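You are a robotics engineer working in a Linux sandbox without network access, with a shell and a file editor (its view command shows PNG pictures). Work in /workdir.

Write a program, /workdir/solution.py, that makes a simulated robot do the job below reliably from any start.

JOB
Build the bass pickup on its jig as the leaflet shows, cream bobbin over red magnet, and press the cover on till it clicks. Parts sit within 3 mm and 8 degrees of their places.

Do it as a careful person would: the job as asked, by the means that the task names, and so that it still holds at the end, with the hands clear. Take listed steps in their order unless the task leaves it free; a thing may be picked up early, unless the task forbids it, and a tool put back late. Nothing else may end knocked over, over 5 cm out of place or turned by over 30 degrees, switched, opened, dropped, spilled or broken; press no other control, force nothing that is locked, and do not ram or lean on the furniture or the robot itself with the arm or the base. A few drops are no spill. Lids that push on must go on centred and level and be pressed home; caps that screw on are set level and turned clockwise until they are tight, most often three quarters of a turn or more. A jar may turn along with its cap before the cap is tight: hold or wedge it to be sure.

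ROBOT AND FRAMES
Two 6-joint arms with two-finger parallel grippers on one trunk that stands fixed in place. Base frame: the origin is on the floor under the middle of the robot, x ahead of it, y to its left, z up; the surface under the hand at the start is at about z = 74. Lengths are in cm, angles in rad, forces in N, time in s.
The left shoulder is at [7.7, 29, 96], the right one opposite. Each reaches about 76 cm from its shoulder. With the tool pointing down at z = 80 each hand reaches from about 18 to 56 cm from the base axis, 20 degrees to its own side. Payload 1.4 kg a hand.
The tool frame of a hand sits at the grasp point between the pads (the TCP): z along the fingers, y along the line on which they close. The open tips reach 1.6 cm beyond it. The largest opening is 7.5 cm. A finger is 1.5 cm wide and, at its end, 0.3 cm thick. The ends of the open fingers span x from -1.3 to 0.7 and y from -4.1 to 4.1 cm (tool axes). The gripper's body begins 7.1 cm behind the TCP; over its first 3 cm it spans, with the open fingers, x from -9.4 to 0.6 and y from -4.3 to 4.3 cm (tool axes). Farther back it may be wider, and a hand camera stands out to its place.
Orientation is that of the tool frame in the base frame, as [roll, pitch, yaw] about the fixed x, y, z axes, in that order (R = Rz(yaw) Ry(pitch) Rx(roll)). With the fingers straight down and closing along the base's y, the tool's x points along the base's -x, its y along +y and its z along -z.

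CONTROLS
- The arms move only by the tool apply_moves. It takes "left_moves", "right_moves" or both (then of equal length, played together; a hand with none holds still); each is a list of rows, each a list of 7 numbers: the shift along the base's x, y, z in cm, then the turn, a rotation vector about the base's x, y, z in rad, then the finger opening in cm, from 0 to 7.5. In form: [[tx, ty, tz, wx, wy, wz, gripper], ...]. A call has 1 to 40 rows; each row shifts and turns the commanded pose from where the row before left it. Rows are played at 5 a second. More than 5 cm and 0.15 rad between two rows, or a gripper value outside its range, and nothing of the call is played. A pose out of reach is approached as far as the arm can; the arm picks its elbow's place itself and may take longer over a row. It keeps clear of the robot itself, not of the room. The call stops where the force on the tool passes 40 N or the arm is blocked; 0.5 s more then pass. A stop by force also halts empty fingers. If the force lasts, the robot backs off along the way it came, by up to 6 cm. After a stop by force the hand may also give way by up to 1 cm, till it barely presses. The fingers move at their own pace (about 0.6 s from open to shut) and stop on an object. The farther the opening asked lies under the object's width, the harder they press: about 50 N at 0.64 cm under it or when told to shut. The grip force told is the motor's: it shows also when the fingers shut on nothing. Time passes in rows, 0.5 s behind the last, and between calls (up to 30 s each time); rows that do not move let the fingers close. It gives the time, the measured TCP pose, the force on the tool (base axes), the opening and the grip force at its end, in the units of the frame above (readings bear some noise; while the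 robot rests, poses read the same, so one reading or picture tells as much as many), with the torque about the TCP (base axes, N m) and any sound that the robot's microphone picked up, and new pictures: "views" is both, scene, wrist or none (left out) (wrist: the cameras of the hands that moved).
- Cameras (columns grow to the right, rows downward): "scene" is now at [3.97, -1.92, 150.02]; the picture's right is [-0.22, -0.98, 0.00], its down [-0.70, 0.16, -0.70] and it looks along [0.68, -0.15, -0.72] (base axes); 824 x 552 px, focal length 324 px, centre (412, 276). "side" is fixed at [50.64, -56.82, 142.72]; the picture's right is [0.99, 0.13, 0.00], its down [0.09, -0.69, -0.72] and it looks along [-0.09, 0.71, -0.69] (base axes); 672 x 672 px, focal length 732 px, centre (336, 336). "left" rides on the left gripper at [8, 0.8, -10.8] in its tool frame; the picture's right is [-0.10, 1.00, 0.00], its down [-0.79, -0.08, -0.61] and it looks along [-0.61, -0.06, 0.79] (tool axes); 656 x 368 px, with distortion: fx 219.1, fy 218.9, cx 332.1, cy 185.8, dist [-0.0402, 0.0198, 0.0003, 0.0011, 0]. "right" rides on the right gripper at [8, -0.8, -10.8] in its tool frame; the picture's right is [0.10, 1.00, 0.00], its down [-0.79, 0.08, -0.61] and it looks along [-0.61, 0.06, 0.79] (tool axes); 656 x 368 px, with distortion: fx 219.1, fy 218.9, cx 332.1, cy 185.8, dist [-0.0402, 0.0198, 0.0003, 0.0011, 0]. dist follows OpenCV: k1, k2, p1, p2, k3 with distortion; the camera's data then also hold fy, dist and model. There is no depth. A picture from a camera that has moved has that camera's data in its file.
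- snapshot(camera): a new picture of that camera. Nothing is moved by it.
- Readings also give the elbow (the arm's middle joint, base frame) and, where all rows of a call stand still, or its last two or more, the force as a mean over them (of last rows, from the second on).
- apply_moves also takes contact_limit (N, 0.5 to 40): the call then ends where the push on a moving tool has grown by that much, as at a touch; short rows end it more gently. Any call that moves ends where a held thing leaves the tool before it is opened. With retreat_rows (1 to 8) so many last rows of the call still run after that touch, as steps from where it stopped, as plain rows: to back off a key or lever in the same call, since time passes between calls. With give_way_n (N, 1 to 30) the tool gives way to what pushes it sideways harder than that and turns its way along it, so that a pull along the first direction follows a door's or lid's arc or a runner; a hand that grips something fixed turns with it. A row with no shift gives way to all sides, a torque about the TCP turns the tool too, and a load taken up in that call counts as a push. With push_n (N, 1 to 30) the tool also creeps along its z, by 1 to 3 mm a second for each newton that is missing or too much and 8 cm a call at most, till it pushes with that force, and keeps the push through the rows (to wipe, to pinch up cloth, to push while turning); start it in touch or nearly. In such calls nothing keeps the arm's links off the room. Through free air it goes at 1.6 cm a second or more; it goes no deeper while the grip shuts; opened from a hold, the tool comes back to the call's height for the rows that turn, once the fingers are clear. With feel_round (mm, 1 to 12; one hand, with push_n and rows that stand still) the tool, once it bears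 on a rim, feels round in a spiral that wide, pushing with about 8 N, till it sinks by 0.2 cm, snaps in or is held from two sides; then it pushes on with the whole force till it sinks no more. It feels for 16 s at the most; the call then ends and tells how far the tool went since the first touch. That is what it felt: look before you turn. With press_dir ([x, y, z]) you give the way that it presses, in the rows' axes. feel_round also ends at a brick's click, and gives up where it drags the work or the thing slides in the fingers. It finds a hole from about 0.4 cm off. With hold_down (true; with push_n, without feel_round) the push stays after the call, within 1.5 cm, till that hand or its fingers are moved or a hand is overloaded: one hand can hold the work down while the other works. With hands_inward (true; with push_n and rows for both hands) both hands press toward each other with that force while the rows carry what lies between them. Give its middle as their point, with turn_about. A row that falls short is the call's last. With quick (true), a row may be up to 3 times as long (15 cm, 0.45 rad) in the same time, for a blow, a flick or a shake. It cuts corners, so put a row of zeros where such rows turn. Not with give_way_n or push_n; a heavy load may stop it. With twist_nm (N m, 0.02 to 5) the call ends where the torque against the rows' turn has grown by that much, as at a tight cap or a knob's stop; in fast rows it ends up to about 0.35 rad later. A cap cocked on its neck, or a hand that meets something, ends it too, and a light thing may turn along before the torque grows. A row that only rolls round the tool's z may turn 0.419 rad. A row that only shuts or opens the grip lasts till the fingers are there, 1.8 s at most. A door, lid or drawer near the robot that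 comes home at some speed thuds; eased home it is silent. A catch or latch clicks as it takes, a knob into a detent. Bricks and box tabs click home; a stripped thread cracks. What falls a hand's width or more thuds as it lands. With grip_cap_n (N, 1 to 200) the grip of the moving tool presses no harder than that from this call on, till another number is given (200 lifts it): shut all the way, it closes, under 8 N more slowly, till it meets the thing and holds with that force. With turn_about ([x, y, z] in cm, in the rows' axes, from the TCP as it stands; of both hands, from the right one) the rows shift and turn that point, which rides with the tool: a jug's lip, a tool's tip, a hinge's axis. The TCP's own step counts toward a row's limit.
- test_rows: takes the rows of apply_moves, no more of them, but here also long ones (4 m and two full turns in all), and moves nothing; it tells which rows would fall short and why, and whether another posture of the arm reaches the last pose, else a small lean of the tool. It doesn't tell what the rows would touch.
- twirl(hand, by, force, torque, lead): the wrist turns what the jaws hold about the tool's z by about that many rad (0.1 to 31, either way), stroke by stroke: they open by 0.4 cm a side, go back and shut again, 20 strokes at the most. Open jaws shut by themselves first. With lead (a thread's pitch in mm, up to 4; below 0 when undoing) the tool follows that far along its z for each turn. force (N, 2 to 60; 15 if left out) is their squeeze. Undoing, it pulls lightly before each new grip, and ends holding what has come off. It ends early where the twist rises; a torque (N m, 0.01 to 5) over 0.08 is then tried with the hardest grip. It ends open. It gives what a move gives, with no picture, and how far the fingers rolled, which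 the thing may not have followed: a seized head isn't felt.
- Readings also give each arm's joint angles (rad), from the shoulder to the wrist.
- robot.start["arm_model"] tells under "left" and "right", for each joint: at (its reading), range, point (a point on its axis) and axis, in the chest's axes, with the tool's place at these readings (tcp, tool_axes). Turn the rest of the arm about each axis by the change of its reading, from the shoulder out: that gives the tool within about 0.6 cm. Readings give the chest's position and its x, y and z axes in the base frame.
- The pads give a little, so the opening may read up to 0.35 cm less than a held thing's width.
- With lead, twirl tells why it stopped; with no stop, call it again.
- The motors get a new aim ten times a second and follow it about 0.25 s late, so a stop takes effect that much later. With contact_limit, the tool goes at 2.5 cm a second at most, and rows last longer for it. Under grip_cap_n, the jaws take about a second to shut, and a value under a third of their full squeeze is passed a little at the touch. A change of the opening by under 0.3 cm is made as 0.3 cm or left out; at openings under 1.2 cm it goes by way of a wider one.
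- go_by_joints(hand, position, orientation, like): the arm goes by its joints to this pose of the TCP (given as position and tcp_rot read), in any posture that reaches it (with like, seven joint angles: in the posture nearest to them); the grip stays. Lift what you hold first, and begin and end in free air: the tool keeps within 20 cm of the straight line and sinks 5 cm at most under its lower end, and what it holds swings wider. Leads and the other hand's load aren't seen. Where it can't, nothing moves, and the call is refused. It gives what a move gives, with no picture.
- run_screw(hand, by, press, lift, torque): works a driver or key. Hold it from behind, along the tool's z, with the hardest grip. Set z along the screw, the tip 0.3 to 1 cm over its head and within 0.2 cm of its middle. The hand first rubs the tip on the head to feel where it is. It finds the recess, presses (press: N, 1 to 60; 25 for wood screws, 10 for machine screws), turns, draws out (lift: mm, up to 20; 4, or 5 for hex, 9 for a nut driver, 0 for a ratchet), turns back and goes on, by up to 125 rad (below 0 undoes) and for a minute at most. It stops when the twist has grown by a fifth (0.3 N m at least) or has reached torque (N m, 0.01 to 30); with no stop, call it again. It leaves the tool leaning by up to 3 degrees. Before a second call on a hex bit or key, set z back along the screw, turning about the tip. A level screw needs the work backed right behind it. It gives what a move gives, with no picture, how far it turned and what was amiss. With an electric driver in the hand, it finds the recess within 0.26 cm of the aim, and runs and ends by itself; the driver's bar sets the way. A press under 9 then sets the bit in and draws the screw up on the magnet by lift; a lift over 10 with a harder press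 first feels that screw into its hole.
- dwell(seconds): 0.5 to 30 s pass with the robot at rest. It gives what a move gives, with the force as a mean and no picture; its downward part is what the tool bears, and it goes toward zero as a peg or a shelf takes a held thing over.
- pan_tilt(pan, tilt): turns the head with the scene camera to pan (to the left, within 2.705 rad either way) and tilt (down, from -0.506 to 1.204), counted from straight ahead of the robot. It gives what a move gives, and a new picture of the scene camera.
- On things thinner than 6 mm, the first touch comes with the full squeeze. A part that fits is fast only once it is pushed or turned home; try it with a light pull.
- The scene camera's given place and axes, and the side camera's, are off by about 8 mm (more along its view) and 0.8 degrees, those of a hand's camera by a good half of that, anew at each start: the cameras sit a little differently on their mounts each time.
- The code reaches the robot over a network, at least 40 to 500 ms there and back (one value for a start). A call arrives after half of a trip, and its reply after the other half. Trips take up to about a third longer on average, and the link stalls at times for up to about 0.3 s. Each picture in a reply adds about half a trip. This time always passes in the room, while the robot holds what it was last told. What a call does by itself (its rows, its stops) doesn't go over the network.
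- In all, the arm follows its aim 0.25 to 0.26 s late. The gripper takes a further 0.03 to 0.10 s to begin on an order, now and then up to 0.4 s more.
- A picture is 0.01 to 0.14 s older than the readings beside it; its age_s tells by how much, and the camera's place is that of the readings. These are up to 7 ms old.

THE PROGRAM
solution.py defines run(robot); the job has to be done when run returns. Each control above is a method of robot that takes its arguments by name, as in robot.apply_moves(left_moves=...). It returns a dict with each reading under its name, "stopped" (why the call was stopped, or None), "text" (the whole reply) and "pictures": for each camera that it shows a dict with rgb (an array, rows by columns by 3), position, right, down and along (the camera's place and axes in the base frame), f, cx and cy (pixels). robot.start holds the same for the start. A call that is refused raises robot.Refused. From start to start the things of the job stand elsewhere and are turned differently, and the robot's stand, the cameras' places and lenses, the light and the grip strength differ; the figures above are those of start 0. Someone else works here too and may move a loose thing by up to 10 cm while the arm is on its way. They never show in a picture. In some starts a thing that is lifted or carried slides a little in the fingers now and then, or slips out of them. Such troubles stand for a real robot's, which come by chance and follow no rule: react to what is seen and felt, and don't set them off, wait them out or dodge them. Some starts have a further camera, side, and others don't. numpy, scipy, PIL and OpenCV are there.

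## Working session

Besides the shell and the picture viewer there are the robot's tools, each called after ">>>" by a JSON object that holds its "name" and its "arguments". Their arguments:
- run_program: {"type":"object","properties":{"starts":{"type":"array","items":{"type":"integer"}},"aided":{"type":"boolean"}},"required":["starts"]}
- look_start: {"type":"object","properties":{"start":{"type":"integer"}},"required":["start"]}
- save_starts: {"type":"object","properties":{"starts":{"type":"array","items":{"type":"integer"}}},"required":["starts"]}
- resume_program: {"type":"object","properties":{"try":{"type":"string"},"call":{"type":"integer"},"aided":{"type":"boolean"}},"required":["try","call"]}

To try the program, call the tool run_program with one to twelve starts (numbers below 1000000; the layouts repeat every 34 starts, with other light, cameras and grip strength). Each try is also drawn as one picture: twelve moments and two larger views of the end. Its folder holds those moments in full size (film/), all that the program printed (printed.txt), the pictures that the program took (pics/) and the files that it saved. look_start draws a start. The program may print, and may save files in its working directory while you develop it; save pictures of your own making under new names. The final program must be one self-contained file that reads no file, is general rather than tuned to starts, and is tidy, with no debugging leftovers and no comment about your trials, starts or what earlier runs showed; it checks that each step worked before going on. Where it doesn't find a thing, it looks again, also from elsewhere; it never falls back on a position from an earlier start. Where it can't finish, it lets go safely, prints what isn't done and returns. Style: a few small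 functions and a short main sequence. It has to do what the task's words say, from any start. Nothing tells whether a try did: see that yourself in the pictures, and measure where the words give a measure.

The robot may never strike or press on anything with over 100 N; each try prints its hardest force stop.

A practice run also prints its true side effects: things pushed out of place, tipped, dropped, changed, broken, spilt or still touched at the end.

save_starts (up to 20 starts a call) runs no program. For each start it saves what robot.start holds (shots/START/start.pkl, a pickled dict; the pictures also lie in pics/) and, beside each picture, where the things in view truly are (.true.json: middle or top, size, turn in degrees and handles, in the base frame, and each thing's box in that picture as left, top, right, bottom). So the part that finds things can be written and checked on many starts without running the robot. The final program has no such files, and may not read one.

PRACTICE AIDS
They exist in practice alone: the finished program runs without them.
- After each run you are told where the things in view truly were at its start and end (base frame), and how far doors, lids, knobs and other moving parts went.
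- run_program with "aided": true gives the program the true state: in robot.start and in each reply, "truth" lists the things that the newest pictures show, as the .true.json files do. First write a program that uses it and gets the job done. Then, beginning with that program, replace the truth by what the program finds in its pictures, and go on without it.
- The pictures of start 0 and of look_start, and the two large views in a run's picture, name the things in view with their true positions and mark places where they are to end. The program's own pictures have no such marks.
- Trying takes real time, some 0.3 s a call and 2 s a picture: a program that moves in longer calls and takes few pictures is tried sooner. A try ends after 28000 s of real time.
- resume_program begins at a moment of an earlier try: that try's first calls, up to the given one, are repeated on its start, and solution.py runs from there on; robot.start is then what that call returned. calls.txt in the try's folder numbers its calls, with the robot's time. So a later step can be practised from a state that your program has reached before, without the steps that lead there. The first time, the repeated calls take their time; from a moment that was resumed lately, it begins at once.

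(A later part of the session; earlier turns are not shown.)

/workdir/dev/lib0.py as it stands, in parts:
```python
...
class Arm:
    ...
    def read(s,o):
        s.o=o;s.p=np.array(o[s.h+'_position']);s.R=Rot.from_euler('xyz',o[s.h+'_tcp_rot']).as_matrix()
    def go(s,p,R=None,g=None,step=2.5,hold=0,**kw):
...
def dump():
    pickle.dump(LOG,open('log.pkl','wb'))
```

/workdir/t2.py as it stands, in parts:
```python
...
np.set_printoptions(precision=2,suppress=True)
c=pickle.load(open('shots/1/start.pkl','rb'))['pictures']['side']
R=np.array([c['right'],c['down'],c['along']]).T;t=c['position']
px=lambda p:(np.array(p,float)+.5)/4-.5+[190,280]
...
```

View /workdir/m1.png

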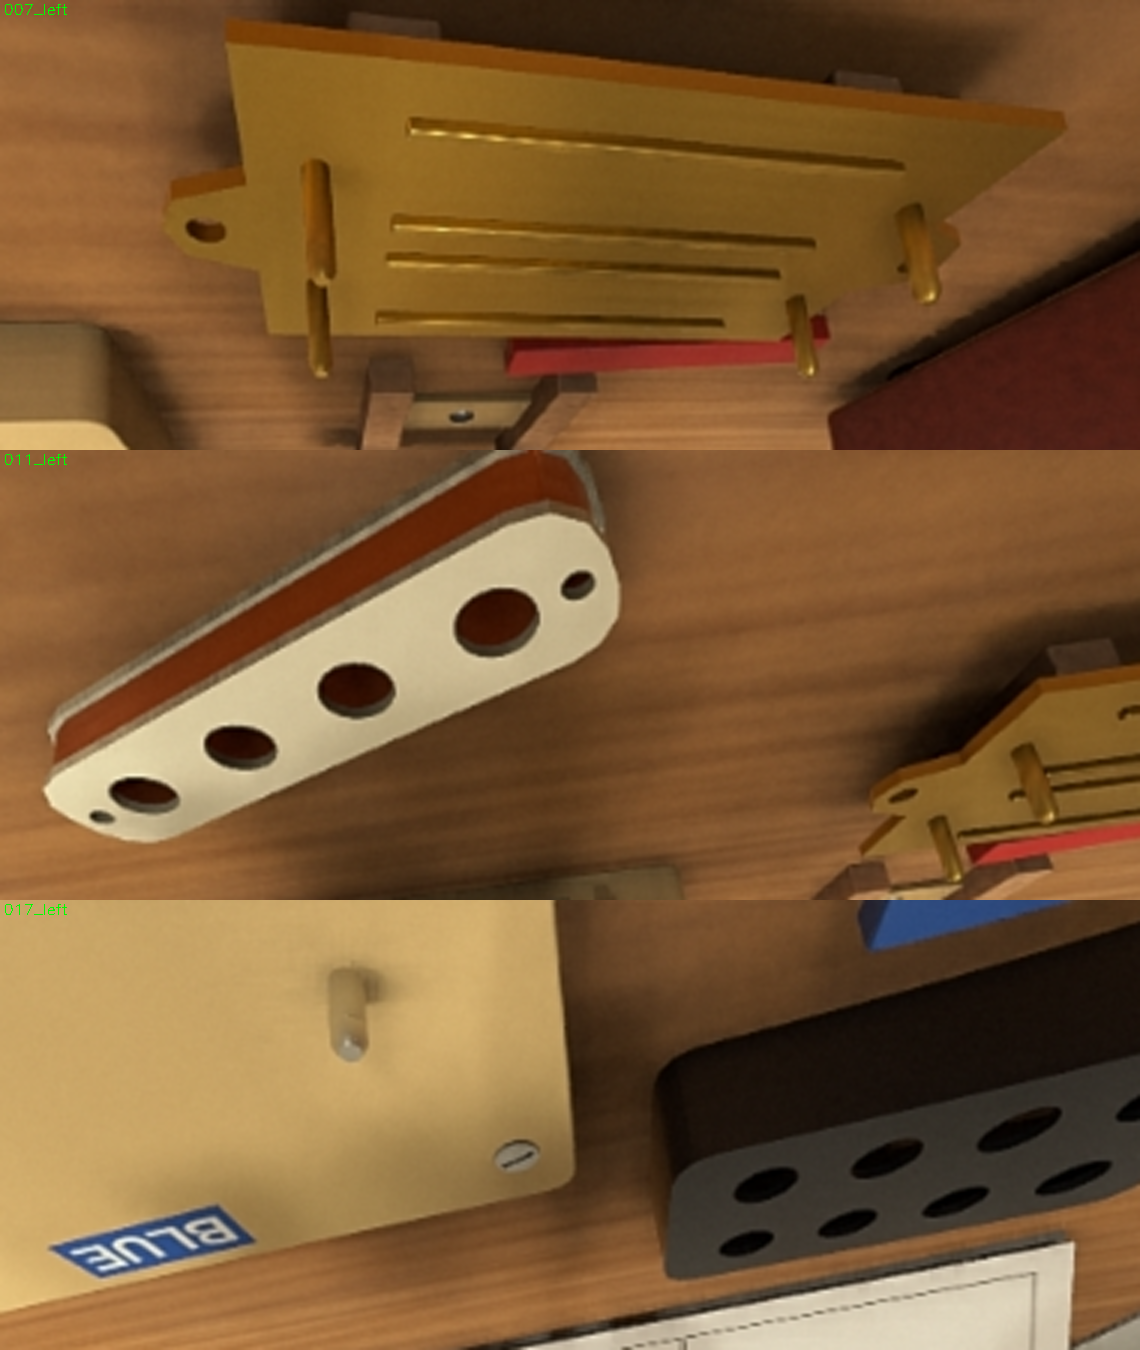

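```bash
cd /workdir; cat > dev/vis0.py <<'E'
import numpy as np, cv2, pickle
from scipy.spatial.transform import Rotation as Rot
from scipy.spatial import ConvexHull
from scipy.ndimage import map_coordinates
np.set_printoptions(precision=3,suppress=True,linewidth=160)
def rv(v): return cv2.Rodrigues(np.array(v,float))[0]
def lg(R): return Rot.from_matrix(R).as_rotvec()
def pose(p=(0,0,0),R=np.eye(3)):
    T=np.eye(4);T[:3,:3]=R;T[:3,3]=p;return T
def flat(x,y,z,yaw): return pose((x,y,z),rv([0,0,np.radians(yaw)]))
def tw(x): return pose(x[:3],rv(x[3:]))
inv=np.linalg.inv
def ap(T,P): return P@T[:3,:3].T+T[:3,3]
def unit(v): return v/np.linalg.norm(v,axis=-1,keepdims=True)
class Pic:
    def __init__(s,c):
        s.rgb=c['rgb'];s.f=np.array([c['f'],c.get('fy',c['f'])]);s.c=np.array([c['cx'],c['cy']]);s.d=np.array(c.get('dist',[0]*5),float)
        s.T=pose(c['position'],Rot.from_matrix(np.array([c['right'],c['down'],c['along']]).T).as_matrix())
        s.im=cv2.GaussianBlur(s.rgb.astype(np.float32),(0,0),.6)
    def proj(s,X):
        z=np.maximum(X[:,2],.5);x,y=X[:,0]/z,X[:,1]/z;r=np.minimum(x*x+y*y,5);k1,k2,p1,p2,_=s.d;k=1+k1*r+k2*r*r
        return np.c_[x*k+2*p1*x*y+p2*(r+2*x*x),y*k+2*p2*x*y+p1*(r+2*y*y)]*s.f+s.c
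    def samp(s,uv):
        return cv2.remap(s.im,uv[...,0].astype(np.float32),uv[...,1].astype(np.float32),cv2.INTER_CUBIC,borderMode=cv2.BORDER_REPLICATE)
# rows: P(3) T(3) N(3) r
def seg(a,b,N,n,r=0,m=.5):
    a,b=np.array(a,float),np.array(b,float);t=(np.arange(n)+m)/(n-1+2*m)
    return np.c_[a+np.outer(t,b-a),np.tile(np.r_[unit(b-a),N,r],(n,1))]
UP=(0,0,1)
def ring(x,y,z,r,n=12):
    a=np.arange(n)*2*np.pi/n+.1;c,s=np.cos(a),np.sin(a)
    return np.c_[x+r*c,y+r*s,z+0*a,-s,c,0*a,np.tile([0,0,1,0],(n,1))]
def rrect(L,W,z,r,nl,nw,nc=0,x=0,y=0,side=False):
    o=[]
    for k,(u,v) in enumerate([(1,0),(0,1),(-1,0),(0,-1)]):
        h,e,n=(L/2,W/2-r,nw) if u else (W/2,L/2-r,nl)
        if n:o.append(seg((x+u*h+v*e,y+v*h-u*e,z),(x+u*h-v*e,y+v*h+u*e,z),(u,v,0) if side else UP,n,m=1))
        for a in (np.arange(nc)+.5)/max(nc,1)*np.pi/2+k*np.pi/2:
            c,s=np.cos(a),np.sin(a)
            o.append([[x+np.sign(c)*(L/2-r)+r*c,y+np.sign(s)*(W/2-r)+r*s,z,-s,c,0,*((c,s,0) if side else UP),0]])
    return np.vstack(o)
def rod(x,y,z0,z1,r,n): return np.vstack([seg((x,y,z0),(x,y,z1),(0,0,0),n,s*r) for s in (1,-1)])
def place(E,T,pic):
    "E in part frame, T part->camera: pixel points, normals, camera points, facing"
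    X=ap(T,E[:,:3]);D=E[:,3:6]@T[:3,:3].T
    X=X+E[:,9:10]*unit(np.cross(D,X))
    uv=pic.proj(X);d=pic.proj(X+.01*D)-uv;n=unit(np.c_[d[:,1],-d[:,0]]+1e-9)
    N=E[:,6:9]@T[:3,:3].T
    face=np.where(E[:,9]!=0,np.linalg.norm(np.cross(D,unit(X)),axis=1)>.45,(N*unit(X)).sum(1)<-.2)
    h,w=pic.rgb.shape[:2]
    return uv,n,X,face&(X[:,2]>2)&(uv>4).all(1)&(uv<[w-5,h-5]).all(1)
def hidden(X,V):
    H=ConvexHull(V).equations;den=X@H[:,:3].T;t=-H[:,3]/np.where(abs(den)<1e-9,1e-9,den)
    a=np.where(den<0,t,-9).max(1);b=np.where(den>=0,t,9).min(1)
    return (a<b)&(a<.995)&(b>0)
def box(L,W,z0,z1,x=0,y=0): return np.array([[x+a*L/2,y+b*W/2,z] for a in(1,-1) for b in(1,-1) for z in(z0,z1)])
def edges(pic,uv,n,r):
    s=np.arange(-r-1,r+1.01,.5);pr=pic.samp(uv[:,None]+s[None,:,None]*n[:,None])
    g=np.linalg.norm(pr[:,2:]-pr[:,:-2],axis=2);s=s[1:-1]
    pk=(g[:,1:-1]>=g[:,2:])&(g[:,1:-1]>g[:,:-2]);sc=pk*np.sqrt(g[:,1:-1])*np.exp(-(s[1:-1]/r)**2)
    k=sc.argmax(1)+1;i=np.arange(len(k));a,b,c=g[i,k-1],g[i,k],g[i,k+1]
    return s[k]+.25*(a-c)/np.minimum(a-2*b+c,-1e-6),b*(sc.max(1)>0)
def omaps(pic):
    if not hasattr(pic,'om'):
        im=cv2.GaussianBlur(pic.im,(0,0),.8);gx,gy=cv2.Sobel(im,-1,1,0)/8,cv2.Sobel(im,-1,0,1)/8;pic.om=[]
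        G=[np.linalg.norm(gx*np.cos(a)+gy*np.sin(a),axis=2) for a in np.arange(8)*np.pi/8]
        for k in range(8):
            g=np.maximum(G[k]-.7*G[(k+4)%8],0);pic.om.append(np.pad(cv2.GaussianBlur(g/(g+6),(0,0),1),80))
    return pic.om
def search(pic,E,T,vis,R=40,angs=(-6,-3,0,3,6),scs=(.9,.95,1,1.05,1.1,1.15)):
    om=omaps(pic);best=(-1,T);E=E[vis];c=ap(T,E[:,:3]).mean(0)
    for a in angs:
        for sc in scs:
            T2=pose(c/sc)@pose(R=rv(unit(c)*np.radians(a)))@pose(-c)@T
            uv,n,X,ok=place(E,T2,pic);b=np.round(np.arctan2(n[:,1],n[:,0])*8/np.pi).astype(int)%8;S=0
            for (u,v),k in zip(np.round(uv[ok]).astype(int)+80,b[ok]): S=S+om[k][v-R:v+R+1,u-R:u+R+1]
            if not ok.any():continue
            v,u=np.unravel_index(S.argmax(),S.shape)
            if S[v,u]/len(E)>best[0]:
                uvc=pic.proj(c[None])[0];r0,r1=unit(np.r_[(uvc-pic.c)/pic.f,1]),unit(np.r_[(uvc+[u-R,v-R]-pic.c)/pic.f,1])
                best=(S[v,u]/len(E),pose(R=rv(np.cross(r0,r1)))@T2)
    return best
E
cat > geo.py <<'E'
import sys;sys.path.insert(0,'dev')
from vis0 import *
from scipy.optimize import least_squares
G0=dict(jL=15,jW=9.6,jr=.5,jH=1.8,lL=3.4,lW=1.4,ly=3.7,sx=6.6,sy=3.6,sr=.4,jp=5.2,jpr=.17,jpy=0,
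 pL=9.5,pW=5,pz=1.4,ph=5.2,phr=.22,px=3.9,py=1.12,ppr=.13,t0=.75,t1=.4,
 bL=8.6,bW=2.1,br=.8,bp=1.95,bhr=.55,bs=3.9,bsr=.19,bH=1.2,
 cL=9.1,cW=4.8,cr=.6,cp=1.95,cy=1.12,chr=.55,cH=2.1,tL=14,tW=7,tH=1.2,por=.48,pot=.4,mL=7.2,mW=1.2)
def shapes(g):
    class o:pass
    o.__dict__;G=type('G',(),g);S={}
    S['jig']=(np.vstack([rrect(G.jL,G.jW,G.jH,G.jr,30,20,2)]+[rrect(G.lL,G.lW,G.jH,0,7,3,y=s*G.ly) for s in(1,-1)]+[ring(-s*G.sx,s*G.sy,G.jH,G.sr,8) for s in(1,-1)]+[rod(s*G.jp,G.jpy,G.jH+.15,G.jH+.7,G.jpr,3) for s in(1,-1)]),box(15.2,9.8,0,G.jH))
    e=[seg((-G.pL/2,s*G.pW/2,G.pz),(G.pL/2,s*G.pW/2,G.pz),UP,20,m=1) for s in(1,-1)]
    for a in(1,-1):
        e.append(ring(a*G.ph,0,G.pz,G.phr,8))
        for s in(1,-1):
            e+=[seg((a*G.pL/2,s*.8,G.pz),(a*G.pL/2,s*G.pW/2,G.pz),UP,5,m=1),seg((a*G.pL/2,s*G.t0,G.pz),(a*5.5,s*G.t1,G.pz),UP,2,m=1),rod(a*G.px,s*G.py,G.pz+.15,G.pz+1.1,G.ppr,3)]
    S['plate']=(np.vstack(e),box(11.4,5.2,1.2,1.4))
    S['cream']=S['black']=(np.vstack([rrect(G.bL,G.bW,G.bH,G.br,16,1,4)]+[ring(k*G.bp,0,G.bH,G.bhr) for k in(-1.5,-.5,.5,1.5)]+[ring(s*G.bs,0,G.bH,G.bsr,6) for s in(1,-1)]),box(8.8,2.3,0,1.2))
    S['cover']=(np.vstack([rrect(G.cL,G.cW,G.cH,G.cr,16,8,3),rrect(G.cL,G.cW,0,G.cr,16,8,3,side=True)]+[ring(k*G.cp,s*G.cy,G.cH,G.chr,10) for k in(-1.5,-.5,.5,1.5) for s in(1,-1)]),box(9.3,5,0,2.1))
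    S['tray']=(np.vstack([rrect(G.tL,G.tW,G.tH,.4,24,12)]+[f for k in(-1.5,-.5,.5,1.5) for s in(1,-1) for f in(rod(k*3.6,s*1.9,1.3,2.2,G.por,2),ring(k*3.6,s*1.9,2.4,G.pot,8))]),box(14,7,0,1.2))
    S['red']=S['blue']=(rrect(G.mL,G.mW,.6,0,14,3),box(7.4,1.4,0,.6))
    return S
W0=dict(jig=(53.5,-.8,74,90),plate=(44,14.2,74,90),cream=(40.3,-1.1,74,-67),black=(34.2,-2.1,74,-94),cover=(60.4,12.7,74,-88),tray=(54,-16,74,0),red=(48.9,18,74,-83),blue=(55,13.8,74.9,-92))
def load():
    V=[]
    for r in('004','005'):
        last={}
        for e in pickle.load(open(f'runs/{r}_start1/log.pkl','rb')):
            if e[0]=='move':last=e[4]
            elif e[1] in('left','right'):
                p=Pic(e[3]['pictures'][e[1]]);p.hand=e[1];p.o=last;p.name=f'{r}/{len(V)}';p.moved=r=='005' and last['time']>27
                im=cv2.GaussianBlur(p.rgb,(0,0),1).astype(int);d=(im.max(2)<95)&(im.max(2)-im.min(2)<28)
                n,l=cv2.connectedComponents(d.astype(np.uint8));p.mask=cv2.dilate((l==l[360,330]).astype(np.uint8),np.ones((7,7)))>0
                V.append(p)
    return V
def visible(p,C,S,W,k):
    uv,n,X,ok=place(S[k][0],inv(C)@W[k],p)
    for j in W:
        if j!=k: ok&=~hidden(X,ap(inv(C)@W[j],S[j][1]))
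    u=np.clip(uv.round().astype(int),0,[655,367]);ok&=~p.mask[u[:,1],u[:,0]]
    if p.moved and k in('cover','blue'):ok[:]=False
    return uv,n,ok
def match(p,C,S,W,r):
    M={}
    for k in W:
        uv,n,ok=visible(p,C,S,W,k)
        if ok.sum()<5:continue
        d,g=edges(p,uv[ok],n[ok],r);i=np.nonzero(ok)[0][g>5]
        if len(i):M[k]=(i,uv[i]+d[g>5,None]*n[i],n[i],np.minimum(g[g>5]/25,1)**.5)
    return M
def resid(p,C,S,W,M):
    return np.concatenate([((place(S[k][0][i],inv(C)@W[k],p)[0]-q)*n).sum(1)*w for k,(i,q,n,w) in M.items()])
def draw(p,C,S,W,z=1):
    im=cv2.resize(p.rgb[...,::-1],None,fx=z,fy=z,interpolation=cv2.INTER_CUBIC)
    for k in W:
        uv,n,ok=visible(p,C,S,W,k)
        for u in uv[ok]: cv2.circle(im,tuple(np.round(((u+.5)*z-.5)*16).astype(int)),10,(0,255,0),-1,cv2.LINE_AA,4)
    cv2.putText(im,p.name,(3,14),0,.5,(0,255,0),1);return im
if __name__=='__main__':
    V=load();S=shapes(G0);W={k:flat(*v) for k,v in W0.items()};out=[]
    for p in V:
        best=None
        for k in('jig','cream','plate','tray','cover'):
            uv,n,ok=visible(p,p.T,S,W,k)
            if ok.sum()<40:continue
            sc,T=search(p,S[k][0],inv(p.T)@W[k],ok);C=W[k]@inv(T)
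            for r in(10,8,6,4,3,2,2):
                M=match(p,C,S,W,r);x=least_squares(lambda x:np.r_[resid(p,C@tw(x),S,W,M),x[:3]*.5,x[3:]*10],np.zeros(6),loss='cauchy',f_scale=r/4,max_nfev=8).x;C=C@tw(x)
            e=resid(p,C,S,W,M);q=(abs(e)<.6).sum()
            if best is None or q>best[0]:best=(q,len(e),C)
        if best is None:continue
        p.C=best[2];D=p.C@inv(p.T);tcp=np.array(p.o[p.hand+'_position'])
        print(p.name,p.hand,best[:2],tcp,ap(D,tcp)-tcp,np.degrees(lg(D[:3,:3])));out.append(p);p.q=best[0]/best[1]
        del p.om
    pickle.dump([(p.name,p.C,p.q) for p in out],open('cams.pkl','wb'))
E
time python3 geo.py
```

```text
004/0 left (np.int64(513), 693) [46.02 14.18 88.23] [ 0.611  0.889 -0.669] [2.147 2.61  0.854]
004/1 left (np.int64(412), 582) [40.67 14.   82.58] [ 0.673  0.87  -0.672] [2.279 2.164 0.576]
004/2 left (np.int64(293), 460) [44.09 13.8  80.62] [ 0.502  0.619 -0.677] [2.12  2.509 0.525]
004/3 left (np.int64(367), 470) [47.75 14.13 78.26] [ 0.704  0.837 -0.971] [2.534 2.57  1.127]
004/4 left (np.int64(106), 151) [55.11 13.6  80.43] [-1.526  2.389  1.049] [ 0.899  4.595 -0.315]
004/5 left (np.int64(135), 184) [62.79 12.13 80.4 ] [ 0.8    0.63  -0.984] [1.388 3.024 0.316]
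004/6 left (np.int64(65), 69) [61.74 10.24 88.3 ] [ 0.856  0.743 -1.18 ] [1.484 3.209 0.767]
004/8 left (np.int64(28), 42) [62.01 -0.06 89.01] [ 1.069  0.651 -1.384] [1.842 2.744 0.803]
004/9 left (np.int64(362), 484) [50.01  1.79 87.74] [ 0.516  0.339 -0.381] [ 1.245 -0.024  0.554]
004/10 left (np.int64(232), 387) [53.03 -0.05 84.85] [-0.268  0.806 -1.544] [1.188 1.894 1.12 ]
004/11 left (np.int64(205), 367) [53.18 -0.16 81.01] [-0.208  0.751 -1.724] [2.181 2.564 1.268]
004/12 right (np.int64(332), 559) [43.61 -6.36 84.1 ] [0.227 0.53  0.881] [-1.302 -5.618 -2.878]
004/13 left (np.int64(202), 366) [53.11 -0.14 80.78] [-0.206  0.759 -1.738] [2.026 2.606 1.283]
004/14 right (np.int64(313), 558) [43.61 -6.34 84.11] [0.218 0.526 0.89 ] [-1.311 -5.634 -2.884]
004/15 left (np.int64(208), 388) [53.1  -0.11 80.71] [-0.184  0.799 -1.772] [1.828 2.705 1.189]
004/16 left (np.int64(317), 372) [43.87 10.09 85.38] [-0.142  1.056 -1.126] [2.151 1.17  0.727]
004/17 left (np.int64(282), 344) [44.06 11.68 80.73] [-0.232  0.947 -1.056] [1.707 1.364 0.371]
004/18 left (np.int64(212), 381) [38.    0.05 79.45] [ 0.172  1.155 -1.522] [2.781 1.958 1.414]
005/19 left (np.int64(274), 402) [51.2  13.48 80.29] [ 1.012  0.428 -1.098] [2.499 1.774 1.535]
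005/20 left (np.int64(154), 231) [48.47 11.83 79.2 ] [ 1.067  1.207 -0.814] [2.722 2.117 2.101]
005/21 left (np.int64(198), 387) [44.78 -0.72 78.46] [ 1.101  1.232 -0.794] [3.062 2.898 1.46 ]
005/22 left (np.int64(231), 337) [55.83 -0.05 80.74] [ 0.176  0.757 -0.643] [ 1.478  2.04  -1.09 ]
005/23 left (np.int64(121), 231) [59.92  2.99 80.83] [ 0.531  0.494 -0.748] [ 0.338  3.89  -0.446]
005/24 left (np.int64(121), 145) [65.13 11.49 79.43] [ 0.823  0.306 -1.038] [1.272 3.272 0.528]
005/25 left (np.int64(56), 59) [60.04 13.34 79.32] [-0.327  1.195 -0.664] [2.916 1.081 5.092]
005/26 left (np.int64(195), 363) [52.89  0.21 80.26] [-0.1    0.964 -1.695] [2.049 2.593 1.564]
005/27 left (np.int64(130), 255) [52.43  3.9  78.76] [-0.381  0.866 -1.584] [1.616 2.435 1.105]
005/28 left (np.int64(93), 128) [56.28 11.74 82.9 ] [-0.401  0.793 -1.552] [0.517 2.495 1.48 ]
005/29 left (np.int64(174), 208) [44.79 10.14 81.57] [-0.192  1.126 -1.59 ] [1.734 1.896 0.799]
005/30 left (np.int64(217), 318) [44.33  8.01 79.88] [-0.076  0.555 -1.508] [1.864 2.519 0.65 ]
005/31 left (np.int64(229), 371) [39.32  2.   78.46] [ 0.158  0.997 -1.497] [2.614 2.173 1.369]
005/32 left (np.int64(274), 474) [36.02  2.32 88.32] [ 0.734  0.737 -0.939] [2.928 2.098 1.223]
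005/33 left (np.int64(260), 474) [36.03  2.34 88.32] [ 0.728  0.707 -0.945] [3.006 2.061 1.272]
005/34 left (np.int64(313), 418) [35.83  2.04 89.6 ] [ 0.382 -0.183 -1.338] [2.728 2.516 0.943]
005/35 left (np.int64(310), 413) [35.8   2.04 89.58] [ 0.392 -0.176 -1.303] [2.697 2.493 0.928]
005/36 left (np.int64(356), 477) [37.82  3.06 89.7 ] [ 0.667  0.084 -1.362] [2.777 2.472 1.635]
005/37 right (np.int64(210), 348) [34.19 -8.05 85.45] [-0.492  0.927  1.63 ] [-2.211 -4.335 -1.448]
005/38 right (np.int64(180), 276) [ 49.24 -17.02  86.47] [ 0.546  0.7   -0.18 ] [-1.526 -6.687 -1.644]
005/39 right (np.int64(132), 194) [ 55.02 -16.73  80.53] [-0.139  0.369  1.412] [-0.696 -5.29  -3.529]
005/40 right (np.int64(76), 109) [ 52.75 -16.82  82.66] [-0.338 -0.407 -0.553] [-2.165 -2.521 -1.328]
005/41 right (np.int64(187), 363) [52.49 -1.16 80.58] [-0.2    0.128 -0.485] [-4.224 -3.359 -1.246]
real	0m47.853s
user	0m47.112s
sys	0m0.685s
```

```bash
cd /workdir; cat > ba.py <<'E'
from geo import *
V=load();cs={n:(C,q) for n,C,q in pickle.load(open('cams.pkl','rb'))}
V=[p for p in V if p.name in cs and p.name not in('004/4','004/8','005/25','005/37','004/14','004/13','004/15','005/33','005/35')]
for p in V:p.C=cs[p.name][0]
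gk=list(G0);wk=list(W0)
g0=np.r_[[G0[k] for k in gk],np.concatenate([np.array(W0[k],float)[[0,1,3]] for k in wk])]
sg=np.r_[[.01 if k in('bH','cH') else .03 if k=='pz' else .5 for k in gk],np.concatenate([[.5,.5,3] if k=='jig' else [.03,.03,.3] for k in wk])]
def un(g):
    w=g[len(gk):].reshape(-1,3)
    return shapes(dict(zip(gk,g))),{k:flat(w[i,0],w[i,1],W0[k][2],w[i,2]) for i,k in enumerate(wk)}
g=g0.copy()
for r in(5,4,4,3,3,2.5,2,2,1.5,1.5,1.5):
    S,W=un(g);Ms=[match(p,p.C,S,W,r) for p in V];E=[resid(p,p.C,S,W,M) for p,M in zip(V,Ms)];e=np.concatenate(E)
    J=np.zeros((len(e),len(g)+6*len(V)));o=np.r_[0,np.cumsum([len(x) for x in E])]
    for i in range(len(g)):
        g2=g.copy();g2[i]+=1e-3;S2,W2=un(g2);J[:,i]=(np.concatenate([resid(p,p.C,S2,W2,M) for p,M in zip(V,Ms)])-e)/1e-3
    for j,(p,M) in enumerate(zip(V,Ms)):
        for i in range(6):J[o[j]:o[j+1],len(g)+6*j+i]=(resid(p,p.C@tw(np.eye(6)[i]*1e-4),S,W,M)-E[j])/1e-4
    dx=np.zeros(J.shape[1]);P=np.r_[1/sg**2,np.ones(6*len(V))*1e-2];b=np.r_[(g0-g)/sg**2,np.zeros(6*len(V))]
    for it in range(6):
        w=4/(1+((e+J@dx)/(r/5))**2);dx=np.linalg.solve(J.T@(J*w[:,None])+np.diag(P),b-J.T@(w*e))
    g+=dx[:len(g)]
    for j,p in enumerate(V):p.C=p.C@tw(dx[len(g)+6*j:][:6])
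    print(r,len(e),np.median(abs(e)))
print({k:round(float(v),3) for k,v in zip(gk,g)});print(dict(zip(wk,g[len(gk):].reshape(-1,3))))
S,W=un(g)
for p,x in zip(V,E):
    D=p.C@inv(p.T);tcp=np.array(p.o[p.hand+'_position'])
    print(p.name,p.hand,len(x),round(np.median(abs(x)),2),tcp,ap(D,tcp)-tcp,np.degrees(lg(D[:3,:3])))
pickle.dump((dict(zip(gk,g)),W,{p.name:p.C for p in V}),open('ba.pkl','wb'))
ims=[draw(p,p.C,S,W,1.5) for p in V if p.name in('004/3','005/20','005/26','005/38')]
cv2.imwrite('m0.png',np.vstack([np.hstack(ims[:2]),np.hstack(ims[2:])]))
E
time python3 ba.py
```

```text
5 11590 0.46128447540104134
4 11713 0.15711766481399922
4 11753 0.13220816850659978
3 11726 0.12488710507749064
3 11737 0.12136700749398685
2.5 11716 0.12077808007597714
2 11678 0.11821014913201462
2 11666 0.11852999776601525
1.5 11601 0.11824516952038314
1.5 11591 0.11709132165153296
1.5 11595 0.11702837795021105
{'jL': 14.99, 'jW': 9.599, 'jr': 0.53, 'jH': 2.023, 'lL': 3.395, 'lW': 1.286, 'ly': 3.721, 'sx': 6.608, 'sy': 3.602, 'sr': 0.353, 'jp': 5.203, 'jpr': 0.196, 'jpy': -0.003, 'pL': 9.343, 'pW': 5.03, 'pz': 1.476, 'ph': 5.218, 'phr': 0.226, 'px': 3.91, 'py': 1.102, 'ppr': 0.15, 't0': 0.815, 't1': 0.513, 'bL': 8.61, 'bW': 2.12, 'br': 0.853, 'bp': 1.951, 'bhr': 0.481, 'bs': 3.903, 'bsr': 0.165, 'bH': 1.236, 'cL': 9.16, 'cW': 4.83, 'cr': 0.773, 'cp': 1.955, 'cy': 1.1, 'chr': 0.527, 'cH': 2.091, 'tL': 13.992, 'tW': 6.995, 'tH': 1.149, 'por': 0.471, 'pot': 0.455, 'mL': 7.184, 'mW': 1.173}
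{'jig': array([53.498, -1.024, 90.039]), 'plate': array([43.979, 14.189, 90.077]), 'cream': array([ 40.321,  -1.103, -67.435]), 'black': array([ 34.168,  -2.114, -94.232]), 'cover': array([ 60.392,  12.72 , -87.657]), 'tray': array([ 54.006, -16.006,   0.031]), 'red': array([ 48.911,  18.035, -83.177]), 'blue': array([ 55.023,  13.778, -92.098])}
004/0 left 726 0.1 [46.02 14.18 88.23] [ 0.636  0.878 -0.646] [2.223 2.718 0.865]
004/1 left 599 0.1 [40.67 14.   82.58] [ 0.676  0.885 -0.594] [2.396 2.337 0.577]
004/2 left 488 0.11 [44.09 13.8  80.62] [ 0.504  0.641 -0.61 ] [2.234 2.711 0.536]
004/3 left 503 0.14 [47.75 14.13 78.26] [ 0.661  0.882 -0.877] [1.857 3.037 1.115]
004/5 left 194 0.09 [62.79 12.13 80.4 ] [ 0.805  0.705 -1.   ] [1.407 3.45  1.277]
004/6 left 68 0.07 [61.74 10.24 88.3 ] [ 0.858  0.757 -1.139] [1.527 3.454 1.168]
004/9 left 511 0.09 [50.01  1.79 87.74] [ 0.558  0.34  -0.344] [1.242 0.113 0.541]
004/10 left 423 0.09 [53.03 -0.05 84.85] [-0.217  0.565 -1.568] [2.08  2.21  0.708]
004/11 left 378 0.1 [53.18 -0.16 81.01] [-0.193  0.583 -1.554] [1.983 2.179 0.684]
004/12 right 551 0.17 [43.61 -6.36 84.1 ] [0.278 0.488 0.906] [-1.179 -5.479 -2.797]
004/16 left 378 0.1 [43.87 10.09 85.38] [-0.062  1.14  -0.941] [1.597 1.745 0.737]
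004/17 left 362 0.09 [44.06 11.68 80.73] [-0.202  0.925 -0.888] [1.54  1.956 0.517]
004/18 left 394 0.11 [38.    0.05 79.45] [ 0.194  1.129 -1.342] [2.456 1.862 0.862]
005/19 left 443 0.13 [51.2  13.48 80.29] [ 0.82   0.568 -0.871] [1.47  3.016 0.875]
005/20 left 242 0.14 [48.47 11.83 79.2 ] [ 0.962  1.156 -0.686] [1.696 2.352 1.043]
005/21 left 401 0.14 [44.78 -0.72 78.46] [ 1.23   1.22  -0.795] [2.529 1.9   1.058]
005/22 left 342 0.21 [55.83 -0.05 80.74] [ 0.464  0.661 -0.65 ] [1.756 3.024 0.014]
005/23 left 242 0.54 [59.92  2.99 80.83] [ 0.462  0.481 -0.743] [ 0.468  3.71  -0.398]
005/24 left 158 0.1 [65.13 11.49 79.43] [ 0.818  0.368 -1.054] [1.274 3.432 0.962]
005/26 left 366 0.1 [52.89  0.21 80.26] [-0.07   0.785 -1.522] [1.912 2.204 0.954]
005/27 left 266 0.1 [52.43  3.9  78.76] [-0.334  0.689 -1.441] [1.89  2.131 0.591]
005/28 left 131 0.12 [56.28 11.74 82.9 ] [-0.372  0.435 -1.101] [1.811 1.717 0.669]
005/29 left 246 0.11 [44.79 10.14 81.57] [-0.192  0.895 -1.278] [1.707 2.241 0.836]
005/30 left 332 0.12 [44.33  8.01 79.88] [-0.082  0.568 -1.401] [1.702 2.324 0.798]
005/31 left 391 0.12 [39.32  2.   78.46] [ 0.211  0.946 -1.338] [2.202 2.099 0.859]
005/32 left 478 0.11 [36.02  2.32 88.32] [ 0.63   0.41  -0.863] [4.047 1.411 1.06 ]
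005/34 left 434 0.11 [35.83  2.04 89.6 ] [ 0.393 -0.2   -1.062] [3.574 2.517 0.777]
005/36 left 491 0.12 [37.82  3.06 89.7 ] [ 0.727  0.106 -1.071] [3.53  2.552 1.402]
005/38 right 335 0.15 [ 49.24 -17.02  86.47] [0.256 0.403 0.889] [-2.73  -5.224 -2.333]
005/39 right 235 0.18 [ 55.02 -16.73  80.53] [-0.047  0.434  1.425] [-1.206 -4.654 -3.351]
005/40 right 115 0.15 [ 52.75 -16.82  82.66] [-0.324 -0.166 -0.513] [-4.831 -2.63  -0.915]
005/41 right 372 0.13 [52.49 -1.16 80.58] [-0.235 -0.065 -0.358] [-4.183 -3.634 -1.828]
real	0m26.359s
user	0m28.654s
sys	0m0.263s
```

View /workdir/m0.png

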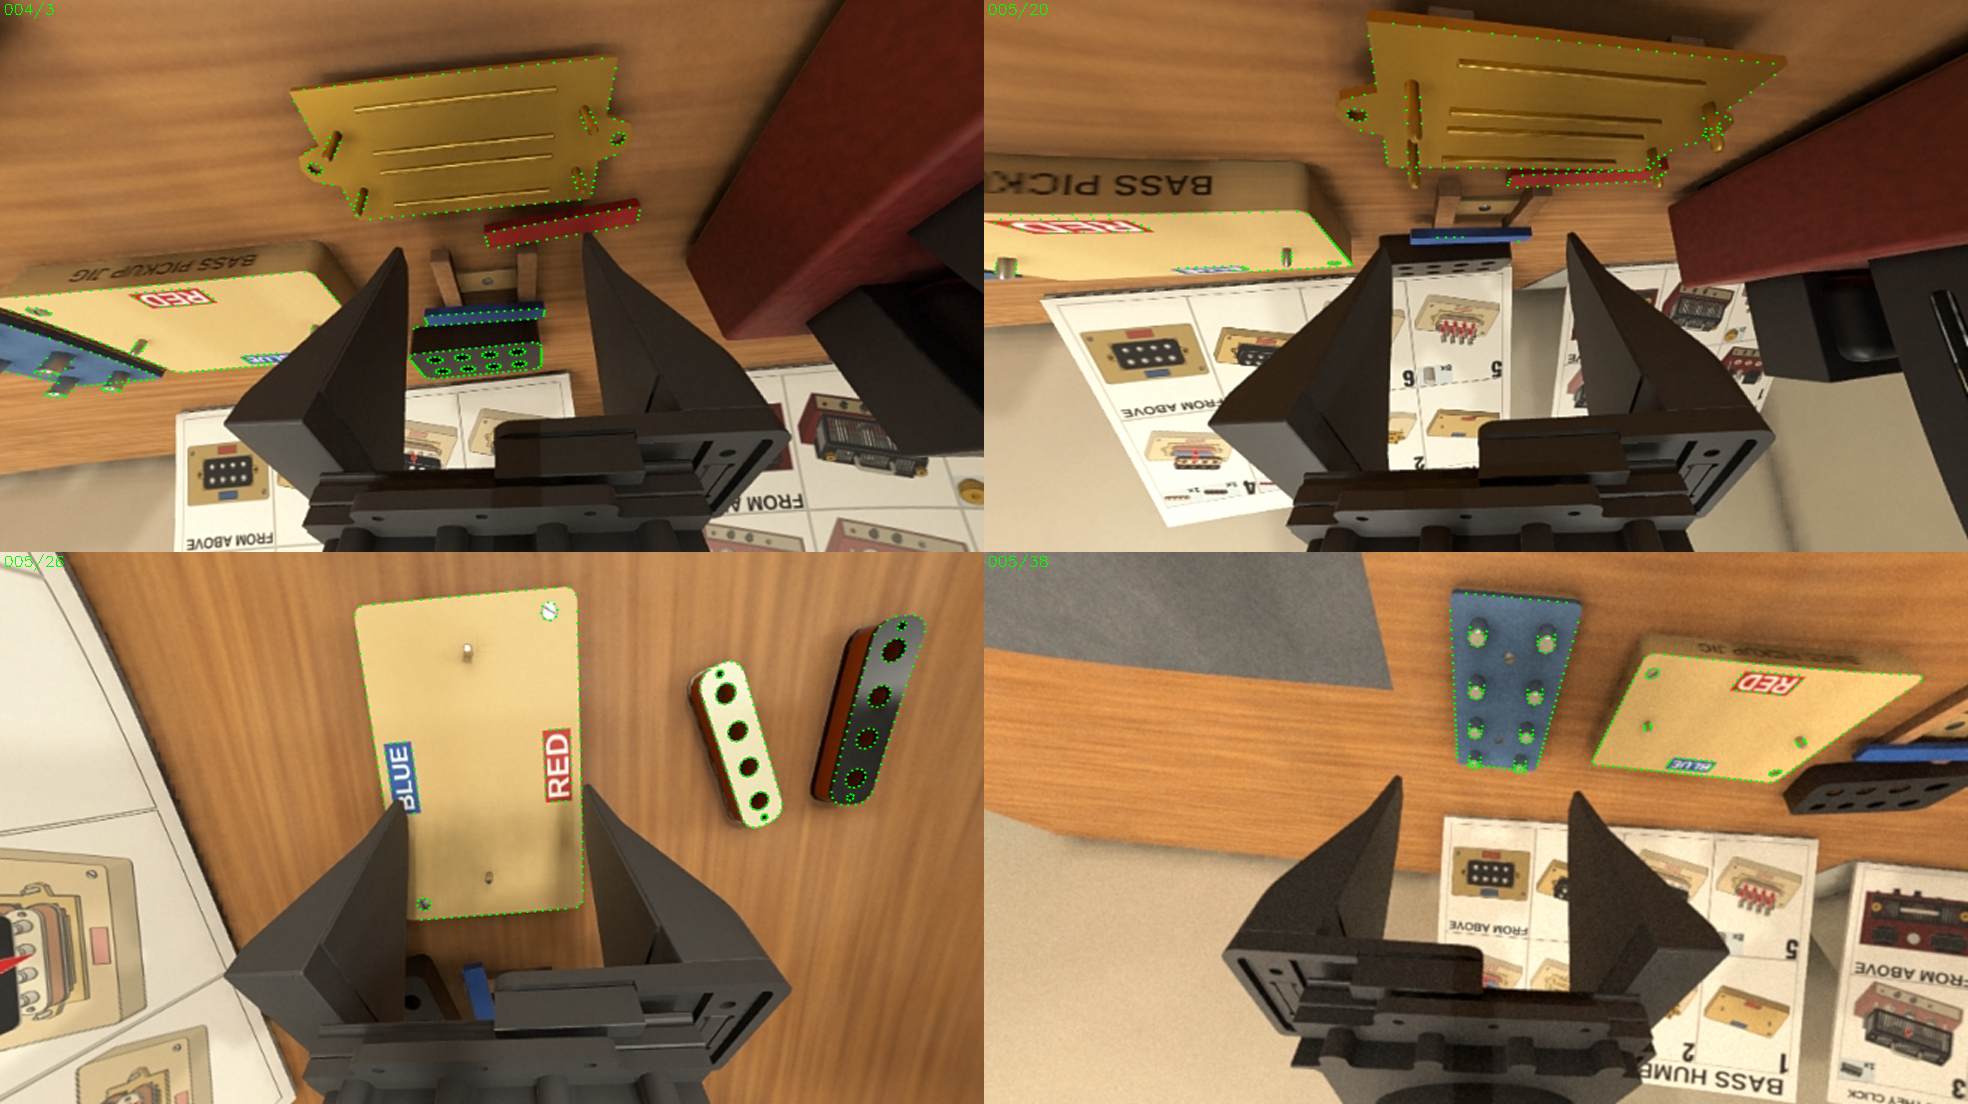

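```bash
cd /workdir; python3 - <<'E'
import cv2,numpy as np
def g(f,x0,y0,x1,y1,z):
    im=cv2.imread(f)[y0:y1,x0:x1];im=(255*(im/255)**.6).astype(np.uint8);im=cv2.resize(im,None,fx=z,fy=z,interpolation=cv2.INTER_CUBIC)
    for x in range(-(-x0//20)*20,x1,20): cv2.line(im,(int((x-x0+.5)*z),0),(int((x-x0+.5)*z),8),(0,0,255));cv2.putText(im,str(x),(int((x-x0)*z)-10,20),0,.4,(0,0,255))
    for y in range(-(-y0//20)*20,y1,20): cv2.line(im,(0,int((y-y0+.5)*z)),(8,int((y-y0+.5)*z)),(0,0,255));cv2.putText(im,str(y),(10,int((y-y0)*z)+5),0,.4,(0,0,255))
    return im
P='runs/004_start1/pics/';Q='runs/005_start1/pics/'
a=g(P+'031_left.png',140,145,540,335,3);b=g(P+'038_left.png',140,145,540,335,3)
cv2.imwrite('m0.png',np.vstack([a,b]))
cv2.imwrite('m1.png',np.hstack([g(Q+'050_left.png',310,205,420,295,6),g(Q+'053_left.png',310,150,420,240,6),g(Q+'058_left.png',260,145,370,235,6)]))
E
```

```text
(no output)
```

View /workdir/m0.png

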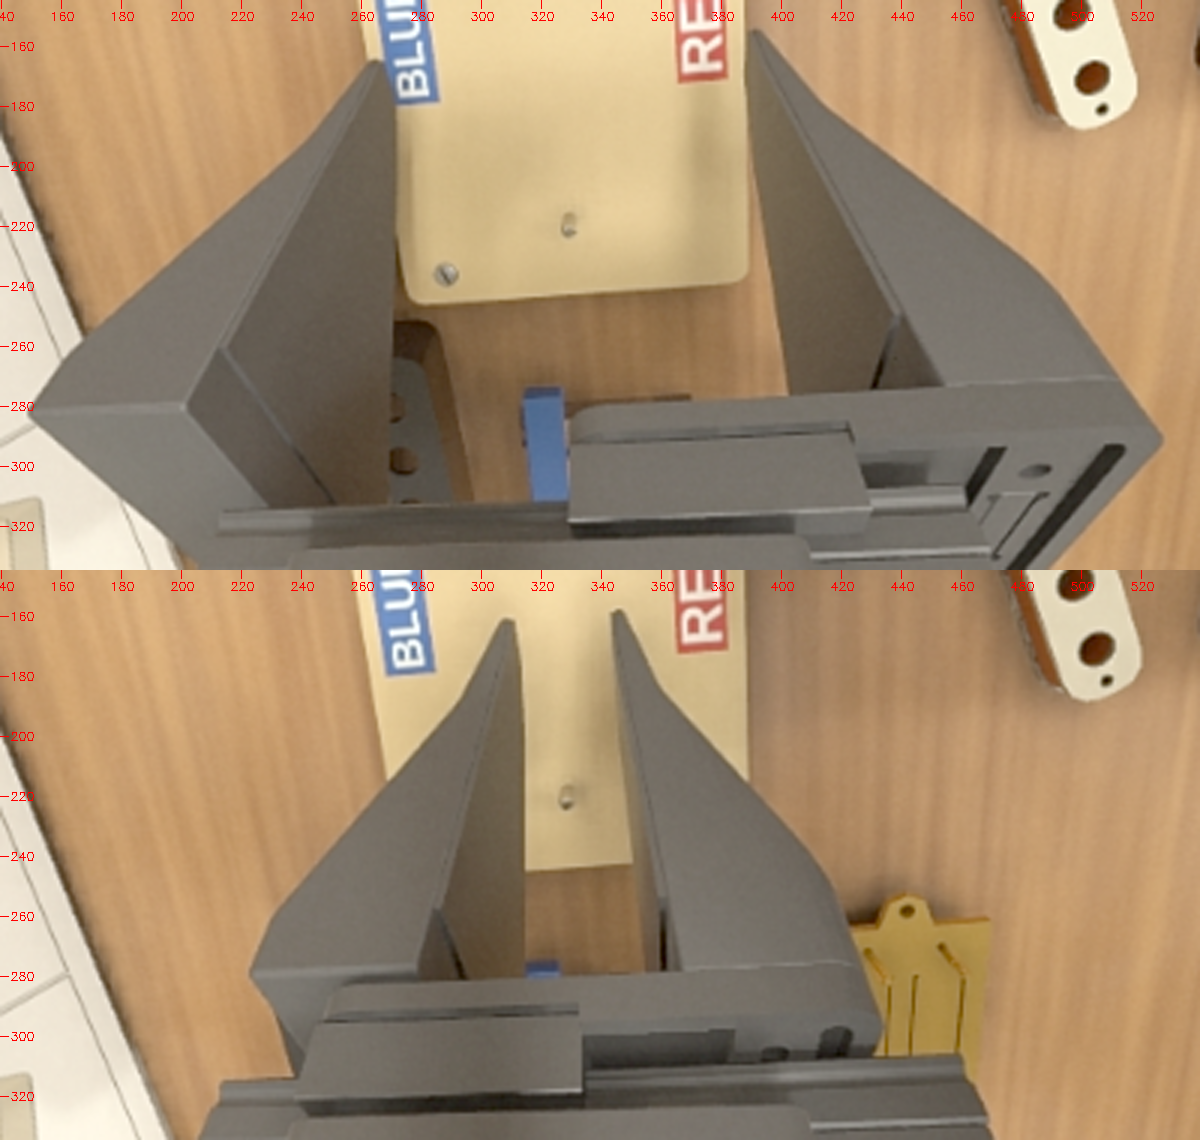

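View /workdir/m1.png

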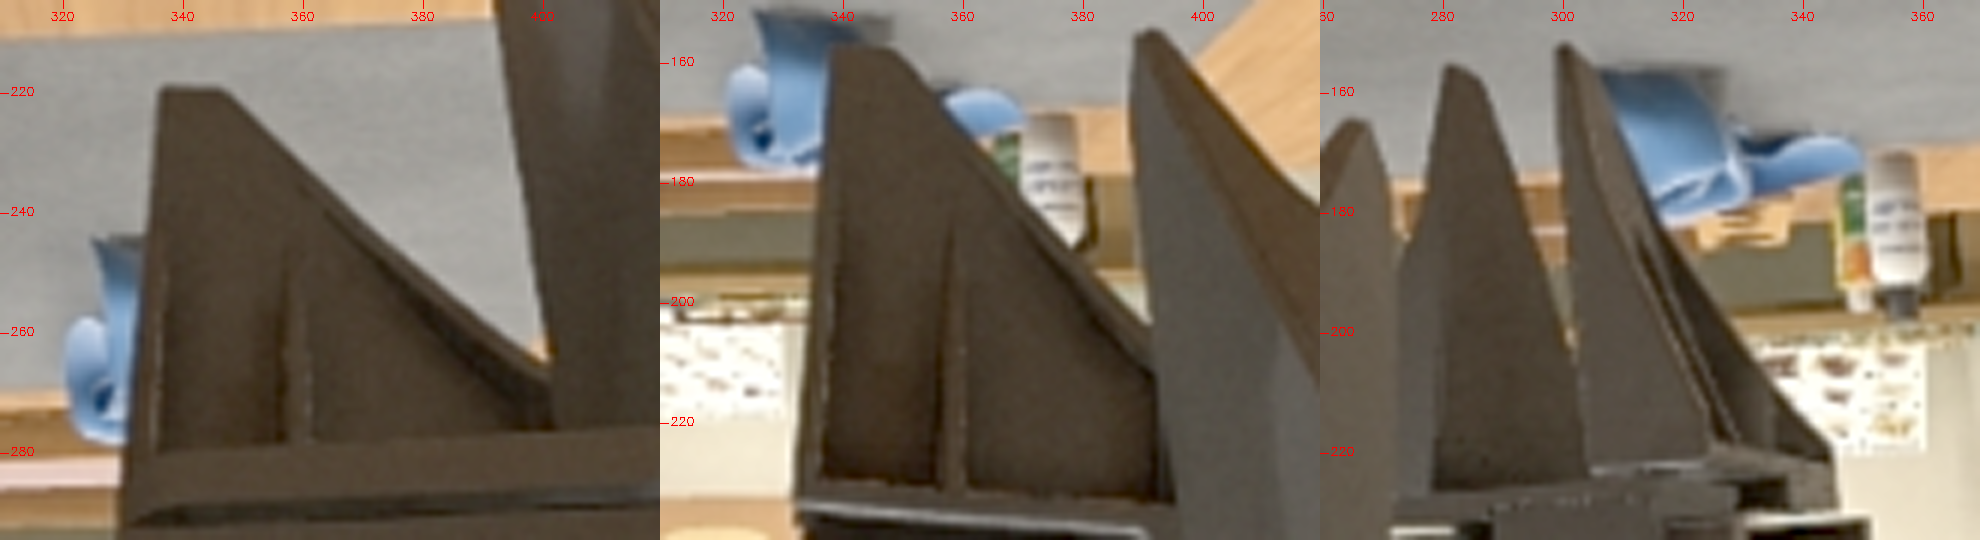

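```bash
cd /workdir; cat > fing.py <<'E'
import sys;sys.path.insert(0,'dev')
from vis0 import *
from scipy.optimize import least_squares
def tcp(o,h): return pose(o[h+'_position'],Rot.from_euler('xyz',o[h+'_tcp_rot']).as_matrix())
V=[]
for s in range(40):
    d=pickle.load(open(f'shots/{s}/start.pkl','rb'))
    for h in('left','right'):
        p=Pic(d['pictures'][h]);p.M=inv(tcp(d,h))@p.T;p.op=d[h+'_opening'];p.key=(s,h);V.append(p)
print(V[0].M,V[1].M,V[2].M,[tuple(p.f) for p in V[:12]],V[4].d,V[4].c)
seen=set()
for r in('004','005'):
    for e in pickle.load(open(f'runs/{r}_start1/log.pkl','rb')):
        if e[0]=='move':last=e[4]
        elif e[1] in('left','right'):
            h=e[1];p=Pic(e[3]['pictures'][h]);p.M=V[2+(h=='right')].M;p.op=last[h+'_opening'];p.key=(1,h)
            if (h,round(p.op)) not in seen and p.op>1:V.append(p);seen.add((h,round(p.op)))
print(seen)
p=V[2]
for n,obs in [('tip',[(-1,7.5,264,165),(1,7.5,391,155),(-1,1.96,308,161),(1,1.96,346,158)]),('k1',[(-1,7.5,244,190),(1,7.5,414,180),(-1,1.96,294,186),(1,1.96,360,185)]),('k2',[(-1,7.5,163,262),(1,7.5,488,238),(-1,1.96,230,262),(1,1.96,415,240)]),('corner',[(-1,7.5,149,282),(-1,1.96,223,279)]),('cin',[(-1,7.5,202,280),(-1,1.96,279,278)]),('slider',[(1,7.5,329,318),(1,1.96,238,321)]),('slider2',[(1,7.5,527,291),(1,1.96,434,295)]),('sl3',[(1,7.5,512,272),(1,1.96,424,276)])]:
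    f=lambda x:np.concatenate([p.proj(ap(inv(p.M),np.array([[x[0],s*(o/2+x[1]),x[2]]])))[0]-[u,v] for s,o,u,v in obs])
    r=least_squares(f,np.zeros(3));print(n,r.x,r.fun)
pickle.dump(V,open('fv.pkl','wb'))
E
python3 fing.py
```

```text
[[ -0.098  -0.786  -0.611   8.079]
 [  0.995  -0.077  -0.061   0.8  ]
 [  0.     -0.614   0.79  -10.799]
 [  0.      0.      0.      1.   ]] [[  0.096  -0.786  -0.611   7.899]
 [  0.995   0.076   0.059  -0.745]
 [  0.     -0.614   0.79  -10.791]
 [  0.      0.      0.      1.   ]] [[ -0.098  -0.787  -0.61    7.997]
 [  0.995  -0.077  -0.06    0.729]
 [  0.     -0.612   0.79  -10.81 ]
 [  0.      0.      0.      1.   ]] [(np.float64(219.1), np.float64(218.9)), (np.float64(219.1), np.float64(218.9)), (np.float64(219.1), np.float64(218.9)), (np.float64(219.1), np.float64(218.9)), (np.float64(219.1), np.float64(218.9)), (np.float64(219.1), np.float64(218.9)), (np.float64(219.1), np.float64(218.9)), (np.float64(219.1), np.float64(218.9)), (np.float64(219.1), np.float64(218.9)), (np.float64(219.1), np.float64(218.9)), (np.float64(219.1), np.float64(218.9)), (np.float64(219.1), np.float64(218.9))] [-0.04   0.02   0.     0.001  0.   ] [332.1 185.8]
{('right', 2), ('left', 2), ('right', 8), ('left', 8), ('left', 7)}
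tip [ 1.613 -0.013 -0.077] [ 2.301 -0.014  5.971 -1.076  5.527 -0.103  1.429  0.026]
k1 [ 1.483  0.544 -2.294] [ 1.943  1.638  5.182 -1.77   5.763  1.457  1.522 -2.323]
k2 [ 1.779  2.    -6.311] [ 7.157 -3.096 15.776  1.332 13.85  -6.874  3.12   4.976]
corner [ 1.269  2.756 -6.875] [ 0.008  0.155 -0.006 -0.152]
cin [ 1.226  0.773 -6.884] [ 0.028  0.652 -0.029 -0.635]
slider [ 1.088 -3.794 -8.17 ] [ 0.001  0.022 -0.001 -0.022]
slider2 [ 0.928  2.226 -7.592] [-0.015 -0.348  0.019  0.359]
sl3 [ 1.092  2.068 -7.049] [-0.029 -0.545  0.033  0.559]
```

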